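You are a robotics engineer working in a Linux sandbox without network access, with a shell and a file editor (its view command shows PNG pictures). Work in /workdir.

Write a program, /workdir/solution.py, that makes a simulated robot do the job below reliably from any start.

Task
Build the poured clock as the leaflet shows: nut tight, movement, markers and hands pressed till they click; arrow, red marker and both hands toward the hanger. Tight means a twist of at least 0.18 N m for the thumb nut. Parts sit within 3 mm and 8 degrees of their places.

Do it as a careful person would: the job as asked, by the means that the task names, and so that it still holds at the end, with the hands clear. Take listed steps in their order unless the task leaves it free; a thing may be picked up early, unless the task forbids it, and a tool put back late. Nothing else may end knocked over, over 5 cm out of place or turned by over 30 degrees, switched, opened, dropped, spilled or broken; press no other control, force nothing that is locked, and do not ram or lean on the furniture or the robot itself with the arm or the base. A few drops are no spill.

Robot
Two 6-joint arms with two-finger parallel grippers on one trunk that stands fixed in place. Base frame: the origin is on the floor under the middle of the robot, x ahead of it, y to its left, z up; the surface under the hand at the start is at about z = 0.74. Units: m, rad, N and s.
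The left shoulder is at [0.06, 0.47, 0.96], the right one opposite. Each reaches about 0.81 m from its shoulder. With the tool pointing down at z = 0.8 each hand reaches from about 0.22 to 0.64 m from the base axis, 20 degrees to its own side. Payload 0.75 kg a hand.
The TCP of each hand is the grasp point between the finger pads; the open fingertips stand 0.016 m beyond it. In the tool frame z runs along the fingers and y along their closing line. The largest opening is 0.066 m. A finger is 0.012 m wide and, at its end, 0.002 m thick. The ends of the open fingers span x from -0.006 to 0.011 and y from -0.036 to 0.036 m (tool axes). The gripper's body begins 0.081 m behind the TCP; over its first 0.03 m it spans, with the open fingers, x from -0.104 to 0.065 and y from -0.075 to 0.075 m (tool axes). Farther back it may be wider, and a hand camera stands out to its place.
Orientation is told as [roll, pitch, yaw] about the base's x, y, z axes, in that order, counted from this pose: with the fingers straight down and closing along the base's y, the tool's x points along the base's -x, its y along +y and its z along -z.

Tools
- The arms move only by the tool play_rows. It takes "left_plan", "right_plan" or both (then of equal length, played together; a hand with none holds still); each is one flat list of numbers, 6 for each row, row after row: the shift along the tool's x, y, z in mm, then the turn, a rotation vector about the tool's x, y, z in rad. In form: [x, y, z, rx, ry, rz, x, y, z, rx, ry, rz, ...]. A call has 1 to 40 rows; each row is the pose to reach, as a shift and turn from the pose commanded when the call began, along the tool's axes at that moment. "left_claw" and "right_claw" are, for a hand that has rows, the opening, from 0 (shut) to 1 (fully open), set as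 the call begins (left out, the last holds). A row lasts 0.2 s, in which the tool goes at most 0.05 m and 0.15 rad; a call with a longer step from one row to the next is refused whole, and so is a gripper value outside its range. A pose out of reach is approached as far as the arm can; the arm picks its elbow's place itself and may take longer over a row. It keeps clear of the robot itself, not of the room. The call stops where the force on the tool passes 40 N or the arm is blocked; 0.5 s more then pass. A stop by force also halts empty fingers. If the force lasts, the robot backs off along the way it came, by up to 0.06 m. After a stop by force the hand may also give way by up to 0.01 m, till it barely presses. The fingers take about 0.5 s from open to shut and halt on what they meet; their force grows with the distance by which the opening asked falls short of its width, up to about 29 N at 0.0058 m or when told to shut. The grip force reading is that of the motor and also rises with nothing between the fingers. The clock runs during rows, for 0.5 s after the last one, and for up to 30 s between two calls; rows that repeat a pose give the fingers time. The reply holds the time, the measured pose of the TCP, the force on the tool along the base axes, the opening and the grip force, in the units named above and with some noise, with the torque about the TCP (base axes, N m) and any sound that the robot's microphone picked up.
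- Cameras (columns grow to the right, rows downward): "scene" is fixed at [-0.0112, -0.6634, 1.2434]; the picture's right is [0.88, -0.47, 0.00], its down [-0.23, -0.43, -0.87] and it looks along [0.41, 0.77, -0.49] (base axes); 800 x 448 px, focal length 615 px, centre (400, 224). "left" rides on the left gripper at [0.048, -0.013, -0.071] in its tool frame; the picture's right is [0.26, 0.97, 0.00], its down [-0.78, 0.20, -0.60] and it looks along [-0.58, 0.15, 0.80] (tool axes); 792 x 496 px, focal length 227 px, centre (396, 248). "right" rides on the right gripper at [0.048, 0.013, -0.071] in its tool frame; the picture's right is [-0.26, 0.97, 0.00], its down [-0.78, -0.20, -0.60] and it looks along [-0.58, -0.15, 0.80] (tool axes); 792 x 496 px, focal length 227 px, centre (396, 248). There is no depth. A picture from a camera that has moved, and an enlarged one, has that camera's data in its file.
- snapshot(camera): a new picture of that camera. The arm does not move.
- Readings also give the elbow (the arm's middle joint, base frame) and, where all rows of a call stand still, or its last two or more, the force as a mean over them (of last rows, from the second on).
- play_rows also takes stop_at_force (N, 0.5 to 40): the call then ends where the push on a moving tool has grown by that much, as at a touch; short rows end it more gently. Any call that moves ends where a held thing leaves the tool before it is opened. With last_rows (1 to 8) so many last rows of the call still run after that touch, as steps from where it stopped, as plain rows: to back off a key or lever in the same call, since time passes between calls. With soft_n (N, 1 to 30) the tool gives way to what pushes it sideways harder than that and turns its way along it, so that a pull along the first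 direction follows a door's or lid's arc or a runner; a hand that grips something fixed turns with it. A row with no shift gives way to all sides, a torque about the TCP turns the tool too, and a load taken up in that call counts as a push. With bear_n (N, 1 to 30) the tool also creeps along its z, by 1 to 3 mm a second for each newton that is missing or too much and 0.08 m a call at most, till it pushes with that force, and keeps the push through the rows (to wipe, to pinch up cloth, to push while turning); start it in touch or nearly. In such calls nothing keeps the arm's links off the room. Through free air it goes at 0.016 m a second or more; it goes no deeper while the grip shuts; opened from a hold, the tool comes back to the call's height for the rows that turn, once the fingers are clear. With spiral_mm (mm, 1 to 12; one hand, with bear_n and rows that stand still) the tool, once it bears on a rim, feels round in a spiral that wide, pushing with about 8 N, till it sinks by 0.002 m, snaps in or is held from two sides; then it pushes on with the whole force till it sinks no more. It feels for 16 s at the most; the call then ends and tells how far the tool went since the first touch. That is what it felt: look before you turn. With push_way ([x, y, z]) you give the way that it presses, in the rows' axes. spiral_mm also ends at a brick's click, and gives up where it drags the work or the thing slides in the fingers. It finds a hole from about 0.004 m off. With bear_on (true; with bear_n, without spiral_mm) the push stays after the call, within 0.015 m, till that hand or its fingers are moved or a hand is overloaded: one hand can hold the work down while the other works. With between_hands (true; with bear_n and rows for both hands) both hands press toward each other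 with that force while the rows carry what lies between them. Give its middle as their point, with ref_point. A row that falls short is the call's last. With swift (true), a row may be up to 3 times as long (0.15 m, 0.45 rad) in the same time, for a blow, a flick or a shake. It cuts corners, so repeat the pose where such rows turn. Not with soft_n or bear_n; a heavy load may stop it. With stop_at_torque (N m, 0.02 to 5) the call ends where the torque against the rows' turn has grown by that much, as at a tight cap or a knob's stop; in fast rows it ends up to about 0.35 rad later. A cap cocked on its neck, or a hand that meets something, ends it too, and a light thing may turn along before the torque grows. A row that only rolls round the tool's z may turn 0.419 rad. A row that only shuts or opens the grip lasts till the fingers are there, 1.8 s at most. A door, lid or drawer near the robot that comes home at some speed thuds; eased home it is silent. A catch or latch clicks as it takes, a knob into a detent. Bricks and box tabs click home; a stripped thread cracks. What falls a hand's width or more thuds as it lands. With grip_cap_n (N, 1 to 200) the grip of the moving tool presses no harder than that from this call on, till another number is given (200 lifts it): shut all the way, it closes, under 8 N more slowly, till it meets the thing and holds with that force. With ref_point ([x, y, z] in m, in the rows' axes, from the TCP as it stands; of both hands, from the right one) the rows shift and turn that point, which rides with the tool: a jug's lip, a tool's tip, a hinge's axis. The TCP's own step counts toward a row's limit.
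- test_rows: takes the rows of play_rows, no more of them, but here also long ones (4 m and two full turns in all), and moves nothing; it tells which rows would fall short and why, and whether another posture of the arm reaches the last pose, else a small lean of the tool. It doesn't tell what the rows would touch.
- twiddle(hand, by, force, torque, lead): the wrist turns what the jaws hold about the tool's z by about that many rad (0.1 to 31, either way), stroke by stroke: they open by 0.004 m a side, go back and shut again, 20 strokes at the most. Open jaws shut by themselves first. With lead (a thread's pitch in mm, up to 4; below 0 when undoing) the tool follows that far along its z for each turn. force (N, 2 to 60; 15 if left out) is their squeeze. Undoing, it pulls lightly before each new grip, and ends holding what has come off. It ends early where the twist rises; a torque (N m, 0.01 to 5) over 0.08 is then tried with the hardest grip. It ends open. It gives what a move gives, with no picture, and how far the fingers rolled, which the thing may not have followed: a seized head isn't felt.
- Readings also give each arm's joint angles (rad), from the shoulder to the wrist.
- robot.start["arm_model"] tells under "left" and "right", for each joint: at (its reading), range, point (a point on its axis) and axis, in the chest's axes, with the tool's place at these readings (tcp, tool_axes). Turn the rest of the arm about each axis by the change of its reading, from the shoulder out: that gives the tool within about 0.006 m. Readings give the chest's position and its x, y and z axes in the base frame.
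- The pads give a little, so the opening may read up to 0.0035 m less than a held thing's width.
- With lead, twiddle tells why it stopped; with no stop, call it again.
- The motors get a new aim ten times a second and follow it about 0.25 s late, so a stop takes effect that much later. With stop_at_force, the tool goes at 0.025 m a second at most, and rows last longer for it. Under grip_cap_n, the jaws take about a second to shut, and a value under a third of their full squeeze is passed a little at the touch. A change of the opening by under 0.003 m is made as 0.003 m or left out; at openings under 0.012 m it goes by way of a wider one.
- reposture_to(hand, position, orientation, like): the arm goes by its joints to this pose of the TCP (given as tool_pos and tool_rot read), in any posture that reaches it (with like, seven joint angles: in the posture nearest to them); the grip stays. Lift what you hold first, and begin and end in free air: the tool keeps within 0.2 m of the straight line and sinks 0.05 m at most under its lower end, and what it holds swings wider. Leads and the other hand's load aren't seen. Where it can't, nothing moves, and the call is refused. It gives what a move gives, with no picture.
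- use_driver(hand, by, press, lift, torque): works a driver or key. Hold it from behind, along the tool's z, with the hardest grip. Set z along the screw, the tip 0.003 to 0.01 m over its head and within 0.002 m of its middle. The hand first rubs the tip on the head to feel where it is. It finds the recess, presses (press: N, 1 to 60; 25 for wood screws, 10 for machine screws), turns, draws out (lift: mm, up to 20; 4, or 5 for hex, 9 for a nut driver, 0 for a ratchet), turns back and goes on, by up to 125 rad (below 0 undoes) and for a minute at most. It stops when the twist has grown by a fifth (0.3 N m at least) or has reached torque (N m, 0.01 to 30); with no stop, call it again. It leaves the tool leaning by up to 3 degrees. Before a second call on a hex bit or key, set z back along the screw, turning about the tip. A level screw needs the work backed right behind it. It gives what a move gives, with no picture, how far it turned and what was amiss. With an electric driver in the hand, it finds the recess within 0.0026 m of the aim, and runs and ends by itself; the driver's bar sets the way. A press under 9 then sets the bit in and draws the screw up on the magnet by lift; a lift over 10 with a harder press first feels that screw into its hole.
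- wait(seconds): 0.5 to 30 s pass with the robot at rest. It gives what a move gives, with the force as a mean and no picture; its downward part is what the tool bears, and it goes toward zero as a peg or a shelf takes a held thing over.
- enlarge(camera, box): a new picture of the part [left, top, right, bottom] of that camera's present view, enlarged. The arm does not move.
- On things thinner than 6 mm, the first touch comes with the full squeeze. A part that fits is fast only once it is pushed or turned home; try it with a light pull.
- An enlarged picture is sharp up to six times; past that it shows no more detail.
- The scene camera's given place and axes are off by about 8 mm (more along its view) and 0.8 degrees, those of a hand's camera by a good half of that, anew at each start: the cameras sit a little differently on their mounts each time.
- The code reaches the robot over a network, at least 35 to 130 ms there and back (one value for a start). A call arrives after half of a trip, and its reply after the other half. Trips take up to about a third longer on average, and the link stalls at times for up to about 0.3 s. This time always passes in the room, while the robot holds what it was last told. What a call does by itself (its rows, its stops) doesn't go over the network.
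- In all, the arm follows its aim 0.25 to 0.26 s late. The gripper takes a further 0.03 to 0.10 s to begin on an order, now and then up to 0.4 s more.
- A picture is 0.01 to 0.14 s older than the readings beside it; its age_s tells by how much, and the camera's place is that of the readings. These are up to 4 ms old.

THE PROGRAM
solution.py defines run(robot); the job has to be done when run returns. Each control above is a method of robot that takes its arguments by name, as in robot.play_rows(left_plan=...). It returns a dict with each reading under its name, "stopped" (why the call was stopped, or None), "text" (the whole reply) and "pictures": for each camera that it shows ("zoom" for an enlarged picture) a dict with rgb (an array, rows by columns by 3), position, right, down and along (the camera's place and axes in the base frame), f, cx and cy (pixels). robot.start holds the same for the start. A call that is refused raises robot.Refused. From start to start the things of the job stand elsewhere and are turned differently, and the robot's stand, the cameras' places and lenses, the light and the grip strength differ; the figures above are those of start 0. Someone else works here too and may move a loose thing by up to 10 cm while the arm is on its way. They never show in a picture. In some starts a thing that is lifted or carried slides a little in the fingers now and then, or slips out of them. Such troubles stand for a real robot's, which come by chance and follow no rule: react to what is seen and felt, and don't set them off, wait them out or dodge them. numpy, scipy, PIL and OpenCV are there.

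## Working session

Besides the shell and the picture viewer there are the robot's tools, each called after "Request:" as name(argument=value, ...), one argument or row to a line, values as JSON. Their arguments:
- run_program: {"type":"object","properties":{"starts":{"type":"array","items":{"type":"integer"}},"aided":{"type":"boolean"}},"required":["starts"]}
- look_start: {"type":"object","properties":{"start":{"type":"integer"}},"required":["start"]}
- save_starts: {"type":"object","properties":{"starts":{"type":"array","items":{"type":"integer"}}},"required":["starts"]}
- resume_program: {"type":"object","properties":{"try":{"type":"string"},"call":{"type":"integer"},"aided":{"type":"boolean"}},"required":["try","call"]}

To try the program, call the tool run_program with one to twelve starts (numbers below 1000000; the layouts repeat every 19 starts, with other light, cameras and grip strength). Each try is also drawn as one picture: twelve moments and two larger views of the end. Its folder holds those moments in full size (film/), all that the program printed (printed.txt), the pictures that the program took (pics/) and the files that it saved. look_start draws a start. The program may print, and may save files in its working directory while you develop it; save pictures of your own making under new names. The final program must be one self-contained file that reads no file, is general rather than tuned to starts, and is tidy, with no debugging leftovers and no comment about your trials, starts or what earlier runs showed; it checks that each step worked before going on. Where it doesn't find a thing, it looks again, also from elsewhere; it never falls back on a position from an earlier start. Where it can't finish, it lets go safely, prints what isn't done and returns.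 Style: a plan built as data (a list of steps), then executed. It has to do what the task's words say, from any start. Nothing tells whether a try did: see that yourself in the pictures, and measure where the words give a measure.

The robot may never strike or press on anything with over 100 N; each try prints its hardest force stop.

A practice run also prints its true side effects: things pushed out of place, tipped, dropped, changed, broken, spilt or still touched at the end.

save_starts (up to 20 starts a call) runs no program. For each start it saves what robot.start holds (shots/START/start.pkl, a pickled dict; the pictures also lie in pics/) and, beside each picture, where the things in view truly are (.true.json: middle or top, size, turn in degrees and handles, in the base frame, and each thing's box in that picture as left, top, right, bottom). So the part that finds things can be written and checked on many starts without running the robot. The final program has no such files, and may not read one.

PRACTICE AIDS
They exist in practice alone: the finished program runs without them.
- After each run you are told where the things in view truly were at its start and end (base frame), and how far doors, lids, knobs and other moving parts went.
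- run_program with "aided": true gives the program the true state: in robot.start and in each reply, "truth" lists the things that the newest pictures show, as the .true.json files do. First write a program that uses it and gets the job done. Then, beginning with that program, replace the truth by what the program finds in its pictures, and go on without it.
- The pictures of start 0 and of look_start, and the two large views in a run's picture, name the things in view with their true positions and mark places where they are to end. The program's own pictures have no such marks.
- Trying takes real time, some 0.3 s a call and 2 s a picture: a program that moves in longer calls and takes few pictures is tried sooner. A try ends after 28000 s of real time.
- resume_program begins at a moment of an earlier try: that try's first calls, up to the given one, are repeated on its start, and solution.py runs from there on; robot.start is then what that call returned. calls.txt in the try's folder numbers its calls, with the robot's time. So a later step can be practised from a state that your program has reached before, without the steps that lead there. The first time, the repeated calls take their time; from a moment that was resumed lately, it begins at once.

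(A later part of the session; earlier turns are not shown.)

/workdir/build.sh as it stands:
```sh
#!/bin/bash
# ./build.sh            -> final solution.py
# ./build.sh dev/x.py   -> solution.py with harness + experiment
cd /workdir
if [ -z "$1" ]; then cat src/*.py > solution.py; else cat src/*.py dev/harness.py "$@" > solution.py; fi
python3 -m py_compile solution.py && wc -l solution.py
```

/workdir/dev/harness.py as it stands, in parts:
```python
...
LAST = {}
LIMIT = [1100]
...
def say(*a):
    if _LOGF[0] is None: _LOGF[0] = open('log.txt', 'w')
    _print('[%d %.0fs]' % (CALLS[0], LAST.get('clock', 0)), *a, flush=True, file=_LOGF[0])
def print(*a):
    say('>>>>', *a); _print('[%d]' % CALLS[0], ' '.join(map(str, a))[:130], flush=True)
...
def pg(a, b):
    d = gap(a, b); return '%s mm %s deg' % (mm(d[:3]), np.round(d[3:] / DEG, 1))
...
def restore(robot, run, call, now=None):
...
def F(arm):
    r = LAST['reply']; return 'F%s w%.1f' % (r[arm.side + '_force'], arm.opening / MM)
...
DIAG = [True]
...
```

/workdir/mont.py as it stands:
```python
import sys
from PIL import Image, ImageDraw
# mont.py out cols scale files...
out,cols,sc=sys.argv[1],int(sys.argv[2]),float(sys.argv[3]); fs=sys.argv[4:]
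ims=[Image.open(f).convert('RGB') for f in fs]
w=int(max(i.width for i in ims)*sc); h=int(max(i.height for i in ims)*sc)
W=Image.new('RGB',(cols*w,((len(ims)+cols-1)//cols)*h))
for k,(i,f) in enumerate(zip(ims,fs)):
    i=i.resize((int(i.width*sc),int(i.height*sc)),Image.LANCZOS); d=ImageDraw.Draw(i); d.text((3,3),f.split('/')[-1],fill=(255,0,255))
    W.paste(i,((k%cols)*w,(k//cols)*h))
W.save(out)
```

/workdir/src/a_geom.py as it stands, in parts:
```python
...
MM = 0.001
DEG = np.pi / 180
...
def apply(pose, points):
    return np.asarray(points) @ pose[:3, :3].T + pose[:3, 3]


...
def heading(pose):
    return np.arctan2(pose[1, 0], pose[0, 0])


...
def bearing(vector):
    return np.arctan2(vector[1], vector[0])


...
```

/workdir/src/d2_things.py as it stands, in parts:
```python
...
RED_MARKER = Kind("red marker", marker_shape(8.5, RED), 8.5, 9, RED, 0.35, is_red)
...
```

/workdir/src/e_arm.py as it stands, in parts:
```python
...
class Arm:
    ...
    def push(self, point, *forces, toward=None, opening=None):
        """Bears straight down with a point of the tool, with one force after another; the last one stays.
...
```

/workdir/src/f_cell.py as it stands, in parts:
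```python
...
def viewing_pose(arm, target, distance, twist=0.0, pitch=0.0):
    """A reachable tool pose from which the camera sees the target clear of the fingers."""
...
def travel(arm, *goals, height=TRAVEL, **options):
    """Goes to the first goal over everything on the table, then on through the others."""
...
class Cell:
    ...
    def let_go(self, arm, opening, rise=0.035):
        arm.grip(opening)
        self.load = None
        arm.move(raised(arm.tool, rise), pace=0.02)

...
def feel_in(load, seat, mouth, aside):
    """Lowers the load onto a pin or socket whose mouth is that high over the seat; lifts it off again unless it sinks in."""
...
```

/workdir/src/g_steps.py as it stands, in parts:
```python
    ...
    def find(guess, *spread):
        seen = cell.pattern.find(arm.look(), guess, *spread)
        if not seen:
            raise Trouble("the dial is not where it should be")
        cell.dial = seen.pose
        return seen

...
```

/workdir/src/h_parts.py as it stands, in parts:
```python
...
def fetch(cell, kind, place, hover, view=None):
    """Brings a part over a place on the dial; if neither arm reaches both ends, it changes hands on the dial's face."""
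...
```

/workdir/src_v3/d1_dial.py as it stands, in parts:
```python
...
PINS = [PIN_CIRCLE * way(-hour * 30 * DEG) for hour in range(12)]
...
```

```bash
cd /workdir && cp -r src src_v4 && grep -h "on spindle" runs/031_*/log.txt | cut -c1-150; grep -B12 -A8 "snap, pop" runs/031_start24/log.txt | cut -c1-160
cat > dev/x.py <<'EOF'
def experiment(robot):
    DIAG[0] = False; LIMIT[0] = 2000
    cell = restore(robot, '031_start24', 213)
    pin = PINS[0]
    look = fetch(cell, RED_MARKER, pin, 13 * MM, heading(cell.dial) + bearing(pin))
    load, arm = cell.load, cell.load.arm
    for k in range(8):
        seat = look()
        if feel_in(load, seat, 6 * MM, np.zeros(3)): break
    L = cell.left
    travel(L, viewing_pose(L, apply(cell.dial, [0.0, 0.06, 0]), 0.22, 0, 55 * DEG), height=0.86)
    first = cell.pattern.find(L.look(cell.dial[:3, 3], 0.125), cell.dial).pose
    def watch(tag):
        v = L.look(cell.dial[:3, 3], 0.125); s = cell.pattern.find(v, first)
        say('WATCH', tag, s and pg(first, s.pose), F(arm), [(t['name'][:9], t['centre'], t['tilt'], t['foot_top_z']) for t in LAST['truth'] if any(n in t['name'] for n in ('red', 'movem', 'case', 'dial'))])
        L.look(seat[:3, 3], 0.04)
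    for f in (8, 14, 20, 24, 28, 0):
        arm.push(load.point, f, f, f); watch(f)
    cell.let_go(arm, load.width + 14 * MM); watch('off')
EOF
./build.sh dev/x.py
```

```text
[159 198s]    on spindle rubber washer [-0.1  0.7 -0.4] [([0.335, 0.034, 0.774], 86.0, 0, [0.772, 0.776], [0.028, 0.028, 0.004])]
[174 214s]    on spindle thumb nut [-0.3  0.4 11.8] [([0.335, 0.034, 0.788], -33.0, 0, [0.784, 0.793], [0.026, 0.026, 0.009])]
[120 161s]    on spindle rubber washer [ 0.4  0.6 -0.3] [([0.339, 0.07, 0.774], 77.0, 0, [0.772, 0.776], [0.028, 0.028, 0.004])]
[142 185s]    on spindle thumb nut [-0.9 -0.1 11.7] [([0.34, 0.07, 0.788], 174.0, 0, [0.784, 0.793], [0.026, 0.026, 0.009])]
[109 148s]    on spindle rubber washer [ 0.2  1.3 -0.1] [([0.313, 0.07, 0.774], 81.0, 0, [0.772, 0.776], [0.028, 0.028, 0.004])]
[144 191s]    on spindle thumb nut [-0.4  0.5 11.7] [([0.313, 0.07, 0.788], -5.0, 0, [0.784, 0.793], [0.026, 0.026, 0.009])]
[123 156s]    on spindle rubber washer [-0.4  0.1 -0.6] [([0.325, 0.17, 0.774], 93.0, 0, [0.772, 0.776], [0.028, 0.028, 0.004])]
[141 178s]    on spindle thumb nut [-0.9 -0.6 11.7] [([0.327, 0.173, 0.788], -130.0, 0, [0.784, 0.793], [0.026, 0.026, 0.009])]
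[114 161s]    on spindle rubber washer [ 0.6  0.8 -0.4] [([0.325, 0.118, 0.774], 104.0, 0, [0.772, 0.776], [0.028, 0.028, 0.004])]
[133 185s]    on spindle thumb nut [-0.9 -0.2 11.9] [([0.326, 0.118, 0.788], -88.0, 0, [0.784, 0.793], [0.026, 0.026, 0.009])]
[104 151s]    on spindle rubber washer [ 0.8  0.7 -0.4] [([0.329, -0.015, 0.774], 92.0, 0, [0.772, 0.776], [0.028, 0.028, 0.004])]
[126 176s]    on spindle thumb nut [ 0.3 -0.4 12.1] [([0.329, -0.016, 0.788], 58.0, 0, [0.784, 0.793], [0.026, 0.026, 0.009])]
[210 300s]    nip True friction 0.11 twists [0.05, -0.03, -0.11, -0.05, -0.24, 0.12, 0.07, 0.4, 0.44]
[213 302s] ==== STEP 9 press on the red marker
[213 302s]    hold right pitch 28 first 60 last 60 cost 1.8
[218 314s]    located [ 297.2 -191.1  743.9] h60.0 t0.0 moved [-0.8  0.6 -0.9] | true twelve marker [0.292, -0.191] h-180 t0 z[0.744, 0.755]
[223 318s]    take [0.6 0.9 0.7] mm [ 0.  -0.4 -0. ] deg F[0.4, 0.7, 0.3] w15.7
[225 322s]     refit [-0.3  0.2 -1.3] mm [-0.1 -0.6  0.8] deg q0.85 n47
[225 322s]     dial [318.1  69.1 772.3] h18.8 t0.1 | [0.2 0.5 1.3] mm [0.  0.1 0.4] deg n119
[228 325s]       lined    [0.5 0.7 8.5] tilt 1.9 h0.4 F[-1.5, -0.6, -1.2] w15.7
[229 326s]       lower 4  [1.  1.  5.9] tilt 2.1 h0.4 F[-1.9, -3.2, 4.9] w15.7
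[230 327s]       push 8   [-0.8 -1.9  0.8] tilt 1.0 h0.4 F[3.0, 6.8, 7.5] w15.7
[230 327s]     PECK red marker True
[231 329s]       push 20  [-0.4 -1.7  1.1] tilt 1.0 h0.3 F[3.7, 6.7, -1.4] w15.7
[232 331s]    !! play_rows snap, pop None
[232 331s]       push 28  [-1.1 -2.6 -1.1] tilt 0.7 h0.3 F[3.9, 5.8, -0.4] w15.7
[233 332s]    !! play_rows snap None
[234 333s] ==== STEP 10 press on the brass marker at 9
[234 333s]    hold right pitch 28 first 60 last 70 cost 1.9
[236 335s]    located [397.3 -87.4 743.5] h60.0 t0.0 moved [-1.   0.9 -0.2] | true quarter marker [0.392, -0.087] h-180 t0 z[0.744, 0.755]
[240 339s]    take [-0.2  0.6  0.6] mm [-0.1  0.9 -0.3] deg F[-0.3, 0.2, 0.3] w15.8
[242 342s]     refit [-1.2 -0.1 -1.1] mm [-0.  -1.   0.6] deg q0.75 n39
[242 342s]     dial [317.4  69.1 772.8] h18.1 t0.1 | [-0.7  0.1  0.5] mm [ 0.2 -0.  -0.6] deg n136
2071 solution.py
```

Request:
resume_program(
  try="031_start24",
  call=213,
  aided=true,
)

```text
start 24: the program ran to its end; ended at 343 s after 39 calls; force stops 0; side effects: none; picture: runs/032_start24/film.png
truly, at the start (base frame, m): clock case middle [0.384, 0.145, 0.753], turned -54.0 degrees; poured dial middle [0.44, 0.417, 0.792], turned -94.0 degrees; rubber washer middle [0.447, -0.09, 0.754], turned 90.0 degrees; clock movement middle [0.283, 0.427, 0.771], turned -94.0 degrees; thumb nut middle [0.636, -0.156, 0.744], turned -94.0 degrees; twelve marker middle [0.292, -0.191, 0.75], turned 90.0 degrees; hour marker middle [0.342, -0.243, 0.75], turned 90.0 degrees; hour marker middle [0.292, -0.087, 0.75], turned 90.0 degrees; quarter marker middle [0.342, -0.139, 0.75], turned 90.0 degrees; hour marker middle [0.392, -0.191, 0.75], turned 90.0 degrees; hour marker middle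 [0.292, -0.243, 0.75], turned 90.0 degrees; quarter marker middle [0.392, -0.087, 0.75], turned 90.0 degrees; hour marker middle [0.292, -0.139, 0.75], turned 90.0 degrees; hour marker middle [0.342, -0.191, 0.75], turned 90.0 degrees; quarter marker middle [0.392, -0.243, 0.75], turned 90.0 degrees; hour marker middle [0.342, -0.087, 0.75], turned 90.0 degrees
truly, at the end (base frame, m): clock case middle [0.333, 0.076, 0.753], turned -72.0 degrees; poured dial middle [0.31, 0.068, 0.77], turned -72.0 degrees; rubber washer middle [0.31, 0.069, 0.774], turned 120.0 degrees; clock movement middle [0.306, 0.067, 0.775], turned -72.0 degrees; thumb nut middle [0.31, 0.068, 0.78], turned -34.0 degrees; twelve marker middle [0.385, 0.092, 0.778], turned 87.0 degrees; hour marker middle [0.342, -0.243, 0.75], turned 90.0 degrees; hour marker middle [0.292, -0.087, 0.75], turned 90.0 degrees; quarter marker middle [0.342, -0.139, 0.75], turned 90.0 degrees; hour marker middle [0.392, -0.191, 0.75], turned 90.0 degrees; hour marker middle [0.292, -0.243, 0.75], turned 90.0 degrees; quarter marker middle [0.392, -0.087, 0.75], turned 90.0 degrees; hour marker middle [0.292, -0.139, 0.75], turned 90.0 degrees; hour marker middle [0.342, -0.191, 0.75], turned 90.0 degrees; quarter marker middle [0.392, -0.243, 0.75], turned 90.0 degrees; hour marker middle [0.342, -0.087, 0.75], turned 90.0 degrees
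[252] end; sim 342 real 122 s
```

```bash
cd /workdir && grep -E "WATCH|push|!!|lower|PECK" runs/032_start24/log.txt | cut -c1-330; ls runs/032_start24/pics | tail -32 | grep png | tr '\n' ' '
```

```text
[227 324s]       lower 4  [0.2 1.1 4.8] tilt 1.5 h-0.1 F[-4.5, -5.1, 5.0] w15.8
[228 325s]       push 8   [-0.3 -0.7  1.1] tilt 1.0 h0.1 F[3.1, 6.8, 5.8] w15.8
[228 325s]     PECK red marker True
[231 330s]       push 8   [-0.3 -0.8  0.9] tilt 0.8 h-0.1 F[-2.8, -2.8, 7.3] w15.8
[232 330s] WATCH 8 [ 0.1  0.2 -0.2] mm [0.1 0.  0.1] deg F[-2.8, -2.8, 7.3] w15.8 [('clock cas', [0.333, 0.077, 0.753], 0, [0.74, 0.766]), ('poured di', [0.311, 0.069, 0.77], 0, [0.761, 0.778]), ('clock mov', [0.306, 0.068, 0.775], 0, [0.748, 0.802])]
[234 332s]       push 14  [-0.3 -0.8  0.8] tilt 0.8 h-0.1 F[1.5, 3.2, 12.9] w15.8
[235 332s] WATCH 14 [ 0.4 -0.3  0.1] mm [0.  0.  0.1] deg F[1.5, 3.2, 12.9] w15.8 [('clock cas', [0.333, 0.077, 0.753], 0, [0.74, 0.766]), ('poured di', [0.311, 0.069, 0.77], 0, [0.761, 0.778]), ('clock mov', [0.306, 0.068, 0.775], 0, [0.748, 0.802])]
[237 333s]       push 20  [-0.4 -1.   0.6] tilt 0.6 h-0.0 F[2.3, 3.5, 15.8] w15.8
[238 333s] WATCH 20 [ 0.3 -0.5  0.2] mm [-0. -0.  0.] deg F[2.3, 3.5, 15.8] w15.8 [('clock cas', [0.333, 0.077, 0.753], 0, [0.74, 0.766]), ('poured di', [0.311, 0.069, 0.77], 0, [0.761, 0.778]), ('clock mov', [0.306, 0.068, 0.775], 0, [0.748, 0.802])]
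[240 335s]    !! play_rows snap, pop None
[240 335s]       push 24  [-1.5 -2.7 -0.8] tilt 0.1 h-0.0 F[1.7, 2.8, 19.0] w15.7
[241 335s] WATCH 24 [-0.6 -1.3 -0. ] mm [ 0.1 -0.  -0.2] deg F[1.7, 2.8, 19.0] w15.7 [('clock cas', [0.333, 0.076, 0.753], 0, [0.74, 0.766]), ('poured di', [0.311, 0.068, 0.77], 0, [0.761, 0.778]), ('clock mov', [0.306, 0.067, 0.775], 0, [0.748, 0.802])]
[243 337s]       push 28  [-1.9 -3.7 -0.8] tilt 0.7 h-0.0 F[1.6, 2.0, 22.4] w15.7
[244 337s] WATCH 28 [-1.  -2.   0.1] mm [ 0.1 -0.1 -0.4] deg F[1.6, 2.0, 22.4] w15.7 [('clock cas', [0.332, 0.075, 0.753], 0, [0.74, 0.766]), ('poured di', [0.31, 0.067, 0.77], 0, [0.761, 0.778]), ('clock mov', [0.305, 0.066, 0.775], 0, [0.748, 0.802])]
[246 339s]       push 0   [-1.7 -3.7  0.6] tilt 1.0 h0.0 F[-6.4, -8.4, -0.6] w15.7
[247 339s] WATCH 0 [-1.  -1.7  0.5] mm [ 0.4 -0.3 -0.3] deg F[-6.4, -8.4, -0.6] w15.7 [('clock cas', [0.332, 0.076, 0.754], 0, [0.74, 0.767]), ('poured di', [0.31, 0.068, 0.77], 0, [0.761, 0.78]), ('clock mov', [0.305, 0.067, 0.775], 0, [0.748, 0.802])]
[251 342s] WATCH off [-0.9 -1.5  0.1] mm [ 0.  -0.  -0.3] deg F[-0.1, 1.2, -4.6] w29.7 [('clock cas', [0.333, 0.076, 0.753], 0, [0.74, 0.766]), ('poured di', [0.31, 0.068, 0.77], 0, [0.761, 0.778]), ('clock mov', [0.306, 0.067, 0.775], 0, [0.748, 0.802])]
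259_zoom.png 265_zoom.png 267_zoom.png 268_zoom.png 270_zoom.png 271_zoom.png 273_zoom.png 274_zoom.png 276_zoom.png 277_zoom.png 279_zoom.png 280_zoom.png 282_zoom.png 283_zoom.png 286_zoom.png 287_zoom.png 
```

```bash
cd /workdir && P=runs/032_start24/pics; python3 mont.py pics/m.png 3 0.62 $P/274_zoom.png $P/277_zoom.png $P/280_zoom.png $P/283_zoom.png $P/287_zoom.png $P/282_zoom.png; python3 - <<'EOF'
import pickle
L=pickle.load(open('/workdir/runs/032_start24/log.pkl','rb'))
for n,name,a,r in L:
    if n in (238,239,240,241,242,245,248,252):
        print(n,name,[(t['centre'],t['tilt'],t['foot_top_z']) for t in r.get('truth',[]) if 'twelve' in t['name']], r.get('heard'))
        if r.get('heard'): print([l for l in r['text'].split('\n') if 'snap' in l])
EOF
```

```text
238 enlarge [([0.385, 0.093, 0.779], 0, [0.773, 0.784])] None
239 enlarge [([0.385, 0.093, 0.779], 1, [0.773, 0.784])] None
240 play_rows [([0.385, 0.092, 0.778], 3, [0.772, 0.784])] snap, pop
['heard: snap, pop']
241 enlarge [([0.385, 0.092, 0.778], 3, [0.772, 0.784])] None
242 enlarge [([0.385, 0.092, 0.778], 3, [0.772, 0.784])] None
245 enlarge [([0.384, 0.091, 0.778], 3, [0.772, 0.784])] None
248 enlarge [([0.384, 0.091, 0.779], 2, [0.773, 0.785])] None
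252 enlarge [([0.385, 0.092, 0.778], 0, [0.772, 0.783])] None
```

View /workdir/pics/m.png

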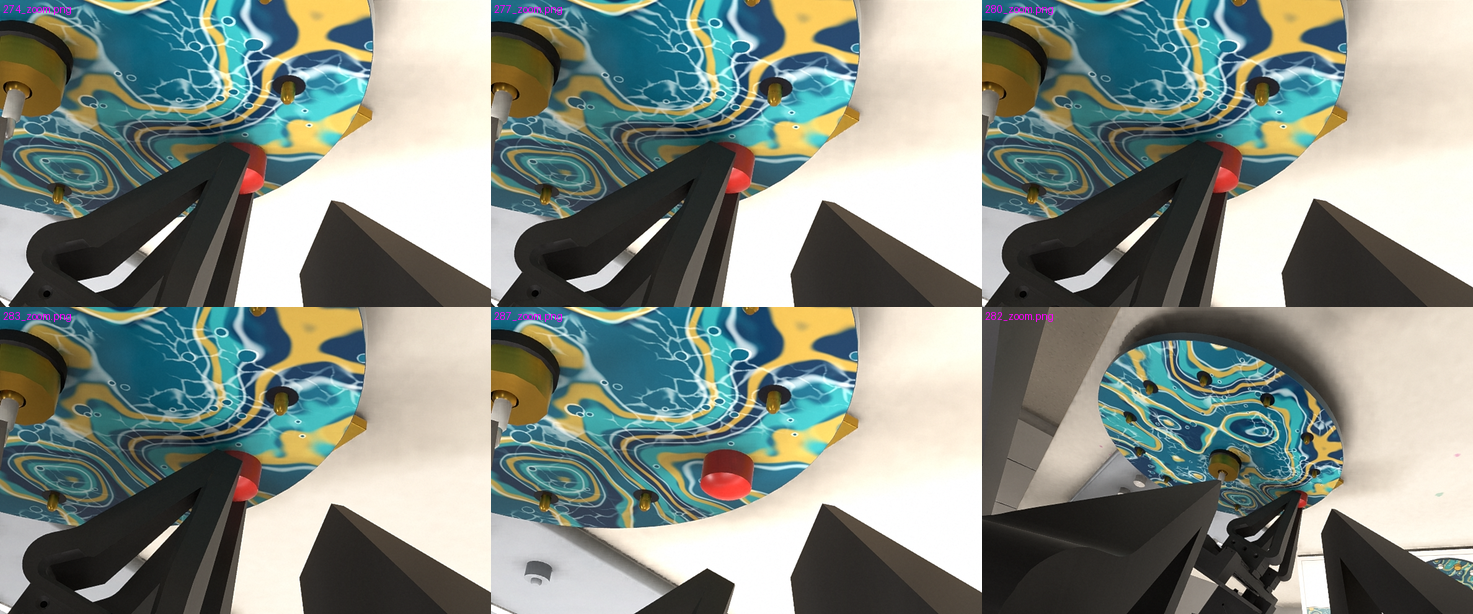

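```bash
cd /workdir && for d in runs/031_*; do awk -v d=$d '/STEP/{s=$0} /hold/{h=$0} /out of reach/{print d, substr(s,index(s,"STEP")), "|", substr(h,index(h,"hold")), "|", substr($0,index($0,"(row"),70)}' $d/log.txt; done | cut -c6-210; echo; grep -h ">>>>" runs/031_*/log.txt | grep -v "end; sim" | cut -c1-130; ls runs/031_*/*bad*
```

```text
031_start21 STEP 9 press on the red marker | hold right pitch 32 first 50 last 60 cost 2.1 | (row 10: the arm can't take that pose from this posture; short by 0.02
031_start21 STEP 9 press on the red marker | hold right pitch 32 first 50 last 60 cost 2.1 | (row 1: the arm can't take that pose from this posture; short by 0.038
031_start21 STEP 9 press on the red marker | hold right pitch 32 first 50 last 60 cost 2.1 | (row 9: the arm can't take that pose from this posture; short by 0.024
031_start21 STEP 9 press on the red marker | hold right pitch 32 first 50 last 60 cost 2.1 | (row 1: the arm can't take that pose from this posture; short by 0.033
031_start21 STEP 9 press on the red marker | hold right pitch 32 first 50 last 60 cost 2.1 | (row 9: the arm can't take that pose from this posture; short by 0.007
031_start21 STEP 9 press on the red marker | hold right pitch 32 first 50 last 60 cost 2.1 | (row 1: the arm can't take that pose from this posture; short by 0.021
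031_start21 STEP 9 press on the red marker | hold right pitch 32 first 50 last 60 cost 2.1 | (row 8: the arm can't take that pose from this posture; short by 0.008
031_start21 STEP 9 press on the red marker | hold right pitch 32 first 50 last 60 cost 2.1 | (row 1: the arm can't take that pose from this posture; short by 0.044
031_start21 STEP 9 press on the red marker | hold right pitch 32 first 50 last 60 cost 2.1 | (row 1: the arm can't take that pose from this posture; short by 0.044
031_start24 STEP 14 press on the white marker at 8 | hold right pitch 20 first 70 last 70 cost 0.9 | (row 3: the arm would meet the robot's body; short by 0.007 m and 0.01
031_start24 STEP 14 press on the white marker at 8 | hold right pitch 20 first 70 last 70 cost 0.9 | (row 2: the arm would meet the robot's body; short by 0.005 m and 0.01
031_start27 STEP 19 press on the white marker at 2 | hold left pitch 24 first -60 last -50 cost 1.3 | (row 2: the arm can't take that pose from this posture; short by 0.006
031_start27 STEP 19 press on the white marker at 2 | hold left pitch 24 first -60 last -50 cost 1.3 | (row 1: the arm can't take that pose from this posture; short by 0.015
031_start27 STEP 19 press on the white marker at 2 | hold left pitch 24 first -60 last -50 cost 1.3 | (row 1: the arm can't take that pose from this posture; short by 0.015

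[44 56s] >>>> press the movement into the case: the movement is no longer where it was
[106 128s] >>>> lay the dial on the case: stopped in row 11 (left hand): the held thing left the tool; the commanded pose is now t
[509 622s] >>>> The clock is built.
[218 304s] >>>> press on the red marker: the fingers meet something on their way down
[231 323s] >>>> press on the red marker: the fingers meet something on their way down
[242 337s] >>>> press on the red marker: the fingers meet something on their way down
[260 361s] >>>> press on the red marker: the fingers meet something on their way down
[263 364s] >>>> Not done: press on the red marker; press on the brass marker at 9; press on the brass marker at 6; press on the br
[77 99s] >>>> lay the dial on the case: stopped in row 6 (left hand): the held thing left the tool; the commanded pose is now the 
[94 117s] >>>> lay the dial on the case: stopped in row 3 (left hand): the held thing left the tool; the commanded pose is now the
[115 138s] >>>> lay the dial on the case: the fingers missed what they were to take
[127 151s] >>>> lay the dial on the case: the fingers meet something on their way down
[129 153s] >>>> Not done: lay the dial on the case; bring the arms into line; slip on the washer; slip on the thumb nut; tighten t
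[121 165s] >>>> slip on the thumb nut: stopped in row 8 (right hand): the held thing left the tool; the commanded pose is now the 
[463 602s] >>>> The clock is built.
[84 102s] >>>> lay the dial on the case: stopped in row 5 (left hand): the held thing left the tool; the commanded pose is now the
[95 115s] >>>> lay the dial on the case: the fingers meet something on their way down
[105 128s] >>>> lay the dial on the case: the fingers meet something on their way down
[115 141s] >>>> lay the dial on the case: the fingers meet something on their way down
[117 144s] >>>> Not done: lay the dial on the case; bring the arms into line; slip on the washer; slip on the thumb nut; tighten t
[29 40s] >>>> set the case ready: stopped in row 5 (left hand): the held thing left the tool; the commanded pose is now the measur
[385 474s] >>>> press on the white marker at 1: the white marker does not sit right in the fingers
[404 504s] >>>> press on the white marker at 1: the white marker does not sit right in the fingers
[478 602s] >>>> press on the white marker at 2: the white marker does not click home
[502 631s] >>>> press on the white marker at 2: the white marker does not sit right in the fingers
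[523 663s] >>>> press on the white marker at 2: the white marker does not sit right in the fingers
[607 774s] >>>> press on the white marker at 4: no white marker is to be found
[623 802s] >>>> press on the white marker at 4: the right arm cannot look there
[625 806s] >>>> press on the white marker at 4: the right arm cannot look there
[627 807s] >>>> press on the white marker at 4: the right arm cannot look there
[627 807s] >>>> Not done: press on the white marker at 4; press on the hour hand; press on the minute hand
[500 648s] >>>> The clock is built.
[318 422s] >>>> press on the white marker at 11: the white marker is no longer where it was
[531 646s] >>>> The clock is built.
runs/031_start27/ov_0385bad.jpg
runs/031_start27/ov_0404bad.jpg
runs/031_start27/ov_0502bad.jpg
runs/031_start27/ov_0523bad.jpg
```

```bash
cd /workdir && python3 mont.py pics/m.png 2 0.8 runs/031_start27/ov_0385bad.jpg runs/031_start27/ov_0404bad.jpg runs/031_start27/ov_0502bad.jpg runs/031_start27/ov_0523bad.jpg; awk '/STEP 17/,/STEP 18/' runs/031_start27/log.txt | grep -E "hold|take|refit|located|>>>>" | cut -c1-140 | head -14;  awk '/STEP 19/,/STEP 20/' runs/031_start27/log.txt | grep -E "hold|take|refit|located|>>>>" | cut -c1-140 | head -24
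```

```text
[375 462s]    hold left pitch 20 first -50 last -40 cost 0.9
[379 468s]    located [337.9 -85.8 747. ] h-50.0 t0.0 moved [ 6.9 -1.1 -0.6] | true hour marker [0.334, -0.091] h177 t0 z[0.744, 0.755]
[383 471s]    take [ 0.2 -0.2  1.7] mm [-0.1 -0.3  0.1] deg F[-0.7, 0.2, -0.9] w12.2
[385 474s] >>>> press on the white marker at 1: the white marker does not sit right in the fingers
[394 489s]    hold left pitch 24 first -60 last -40 cost 1.4
[399 498s]    located [388.6 -87.4 747.1] h-60.0 t0.0 moved [8.2 0.6 0.3] | true hour marker [0.383, -0.093] h177 t0 z[0.744, 0.755]
[402 501s]    take [ 0.3 -0.9  2.4] mm [-0.  -0.2 -0.2] deg F[4.3, -6.4, -1.5] w11.8
[404 504s] >>>> press on the white marker at 1: the white marker does not sit right in the fingers
[413 519s]    hold left pitch 28 first -60 last -40 cost 2.1
[418 528s]    located [ 336.9 -137.2  747. ] h-60.0 t0.0 moved [ 9.3 -1.   0.2] | true hour marker [0.331, -0.142] h177 t0 z[0.744, 0.755]
[422 531s]    take [-0.3 -1.3  1. ] mm [-0.1  0.1 -0.2] deg F[5.4, -9.0, 0.4] w11.8
[424 534s]     refit [-1.5 -0.1 -0.3] mm [ 0.1 -0.1 -0.8] deg q0.59 n29
[455 572s]    hold left pitch 20 first -50 last -50 cost 0.9
[460 581s]    located [339.9 -85.4 747.1] h-50.0 t0.0 moved [ 8.3 -0.4  0.6] | true hour marker [0.335, -0.091] h177 t0 z[0.744, 0.755]
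[463 584s]    take [-0.9  0.6 -1.1] mm [-0.1 -0.1 -0.2] deg F[3.0, -5.9, -0.3] w12.2
[465 586s]     refit [-1.7 -0.  -1.5] mm [-0.  -1.6 -0.1] deg q0.47 n24
[478 602s] >>>> press on the white marker at 2: the white marker does not click home
[483 610s]    hold left pitch 24 first -60 last -50 cost 1.4
[488 619s]    located [389.7 -85.8 746.8] h-60.0 t0.0 moved [ 9.5  1.5 -0.5] | true hour marker [0.384, -0.092] h-180 t0 z[0.744, 0.755]
[491 622s]    take [-0.4  1.5 -1. ] mm [0.4 0.1 0. ] deg F[-3.2, 5.0, 0.0] w11.8
[493 624s]     refit [ 1.4 -0.  -0.9] mm [ 0.  -0.6 -0.3] deg q0.62 n30
[502 631s] >>>> press on the white marker at 2: the white marker does not sit right in the fingers
[513 649s]    hold left pitch 24 first -60 last -50 cost 1.4
[518 658s]    located [388.8 -85.3 746.9] h-60.0 t0.0 moved [ 8.2  2.3 -0.9] | true hour marker [0.384, -0.091] h-175 t0 z[0.744, 0.755]
[521 660s]    take [-0.8  1.8 -0.3] mm [ 0.3  0.1 -0.1] deg F[-2.3, 3.0, -0.4] w11.8
[523 663s] >>>> press on the white marker at 2: the white marker does not sit right in the fingers
[538 689s]    hold left pitch 24 first -60 last -50 cost 1.3
[543 698s]    located [387.9 -84.  747.1] h-60.0 t0.0 moved [8.2 1.  0.8] | true hour marker [0.383, -0.09] h-177 t0 z[0.744, 0.755]
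[547 702s]    take [-0.1 -1.5  2.6] mm [-0.4  0.2  0. ] deg F[0.0, -0.6, -0.4] w11.8
[549 704s]     refit [-0.6 -0.1 -0.4] mm [ 0.2 -0.5 -1.7] deg q0.50 n26
[556 710s]     refit [ 2.1 -0.2 -2.8] mm [ 0.  15.  -0.9] deg q0.61 n35
[557 711s]    !! ["left hand out of reach, approached as far as the arm can: row 2 (row 2: the arm can't take that pose from this posture; s
[559 713s]    !! ["left hand out of reach, approached as far as the arm can: row 1 (row 1: the arm can't take that pose from this posture; s
[561 715s]    !! ["left hand out of reach, approached as far as the arm can: row 1 (row 1: the arm can't take that pose from this posture; s
[576 727s]     refit [ 0.9  0.1 -2.1] mm [ 0.3 12.8  1.6] deg q0.70 n42
```

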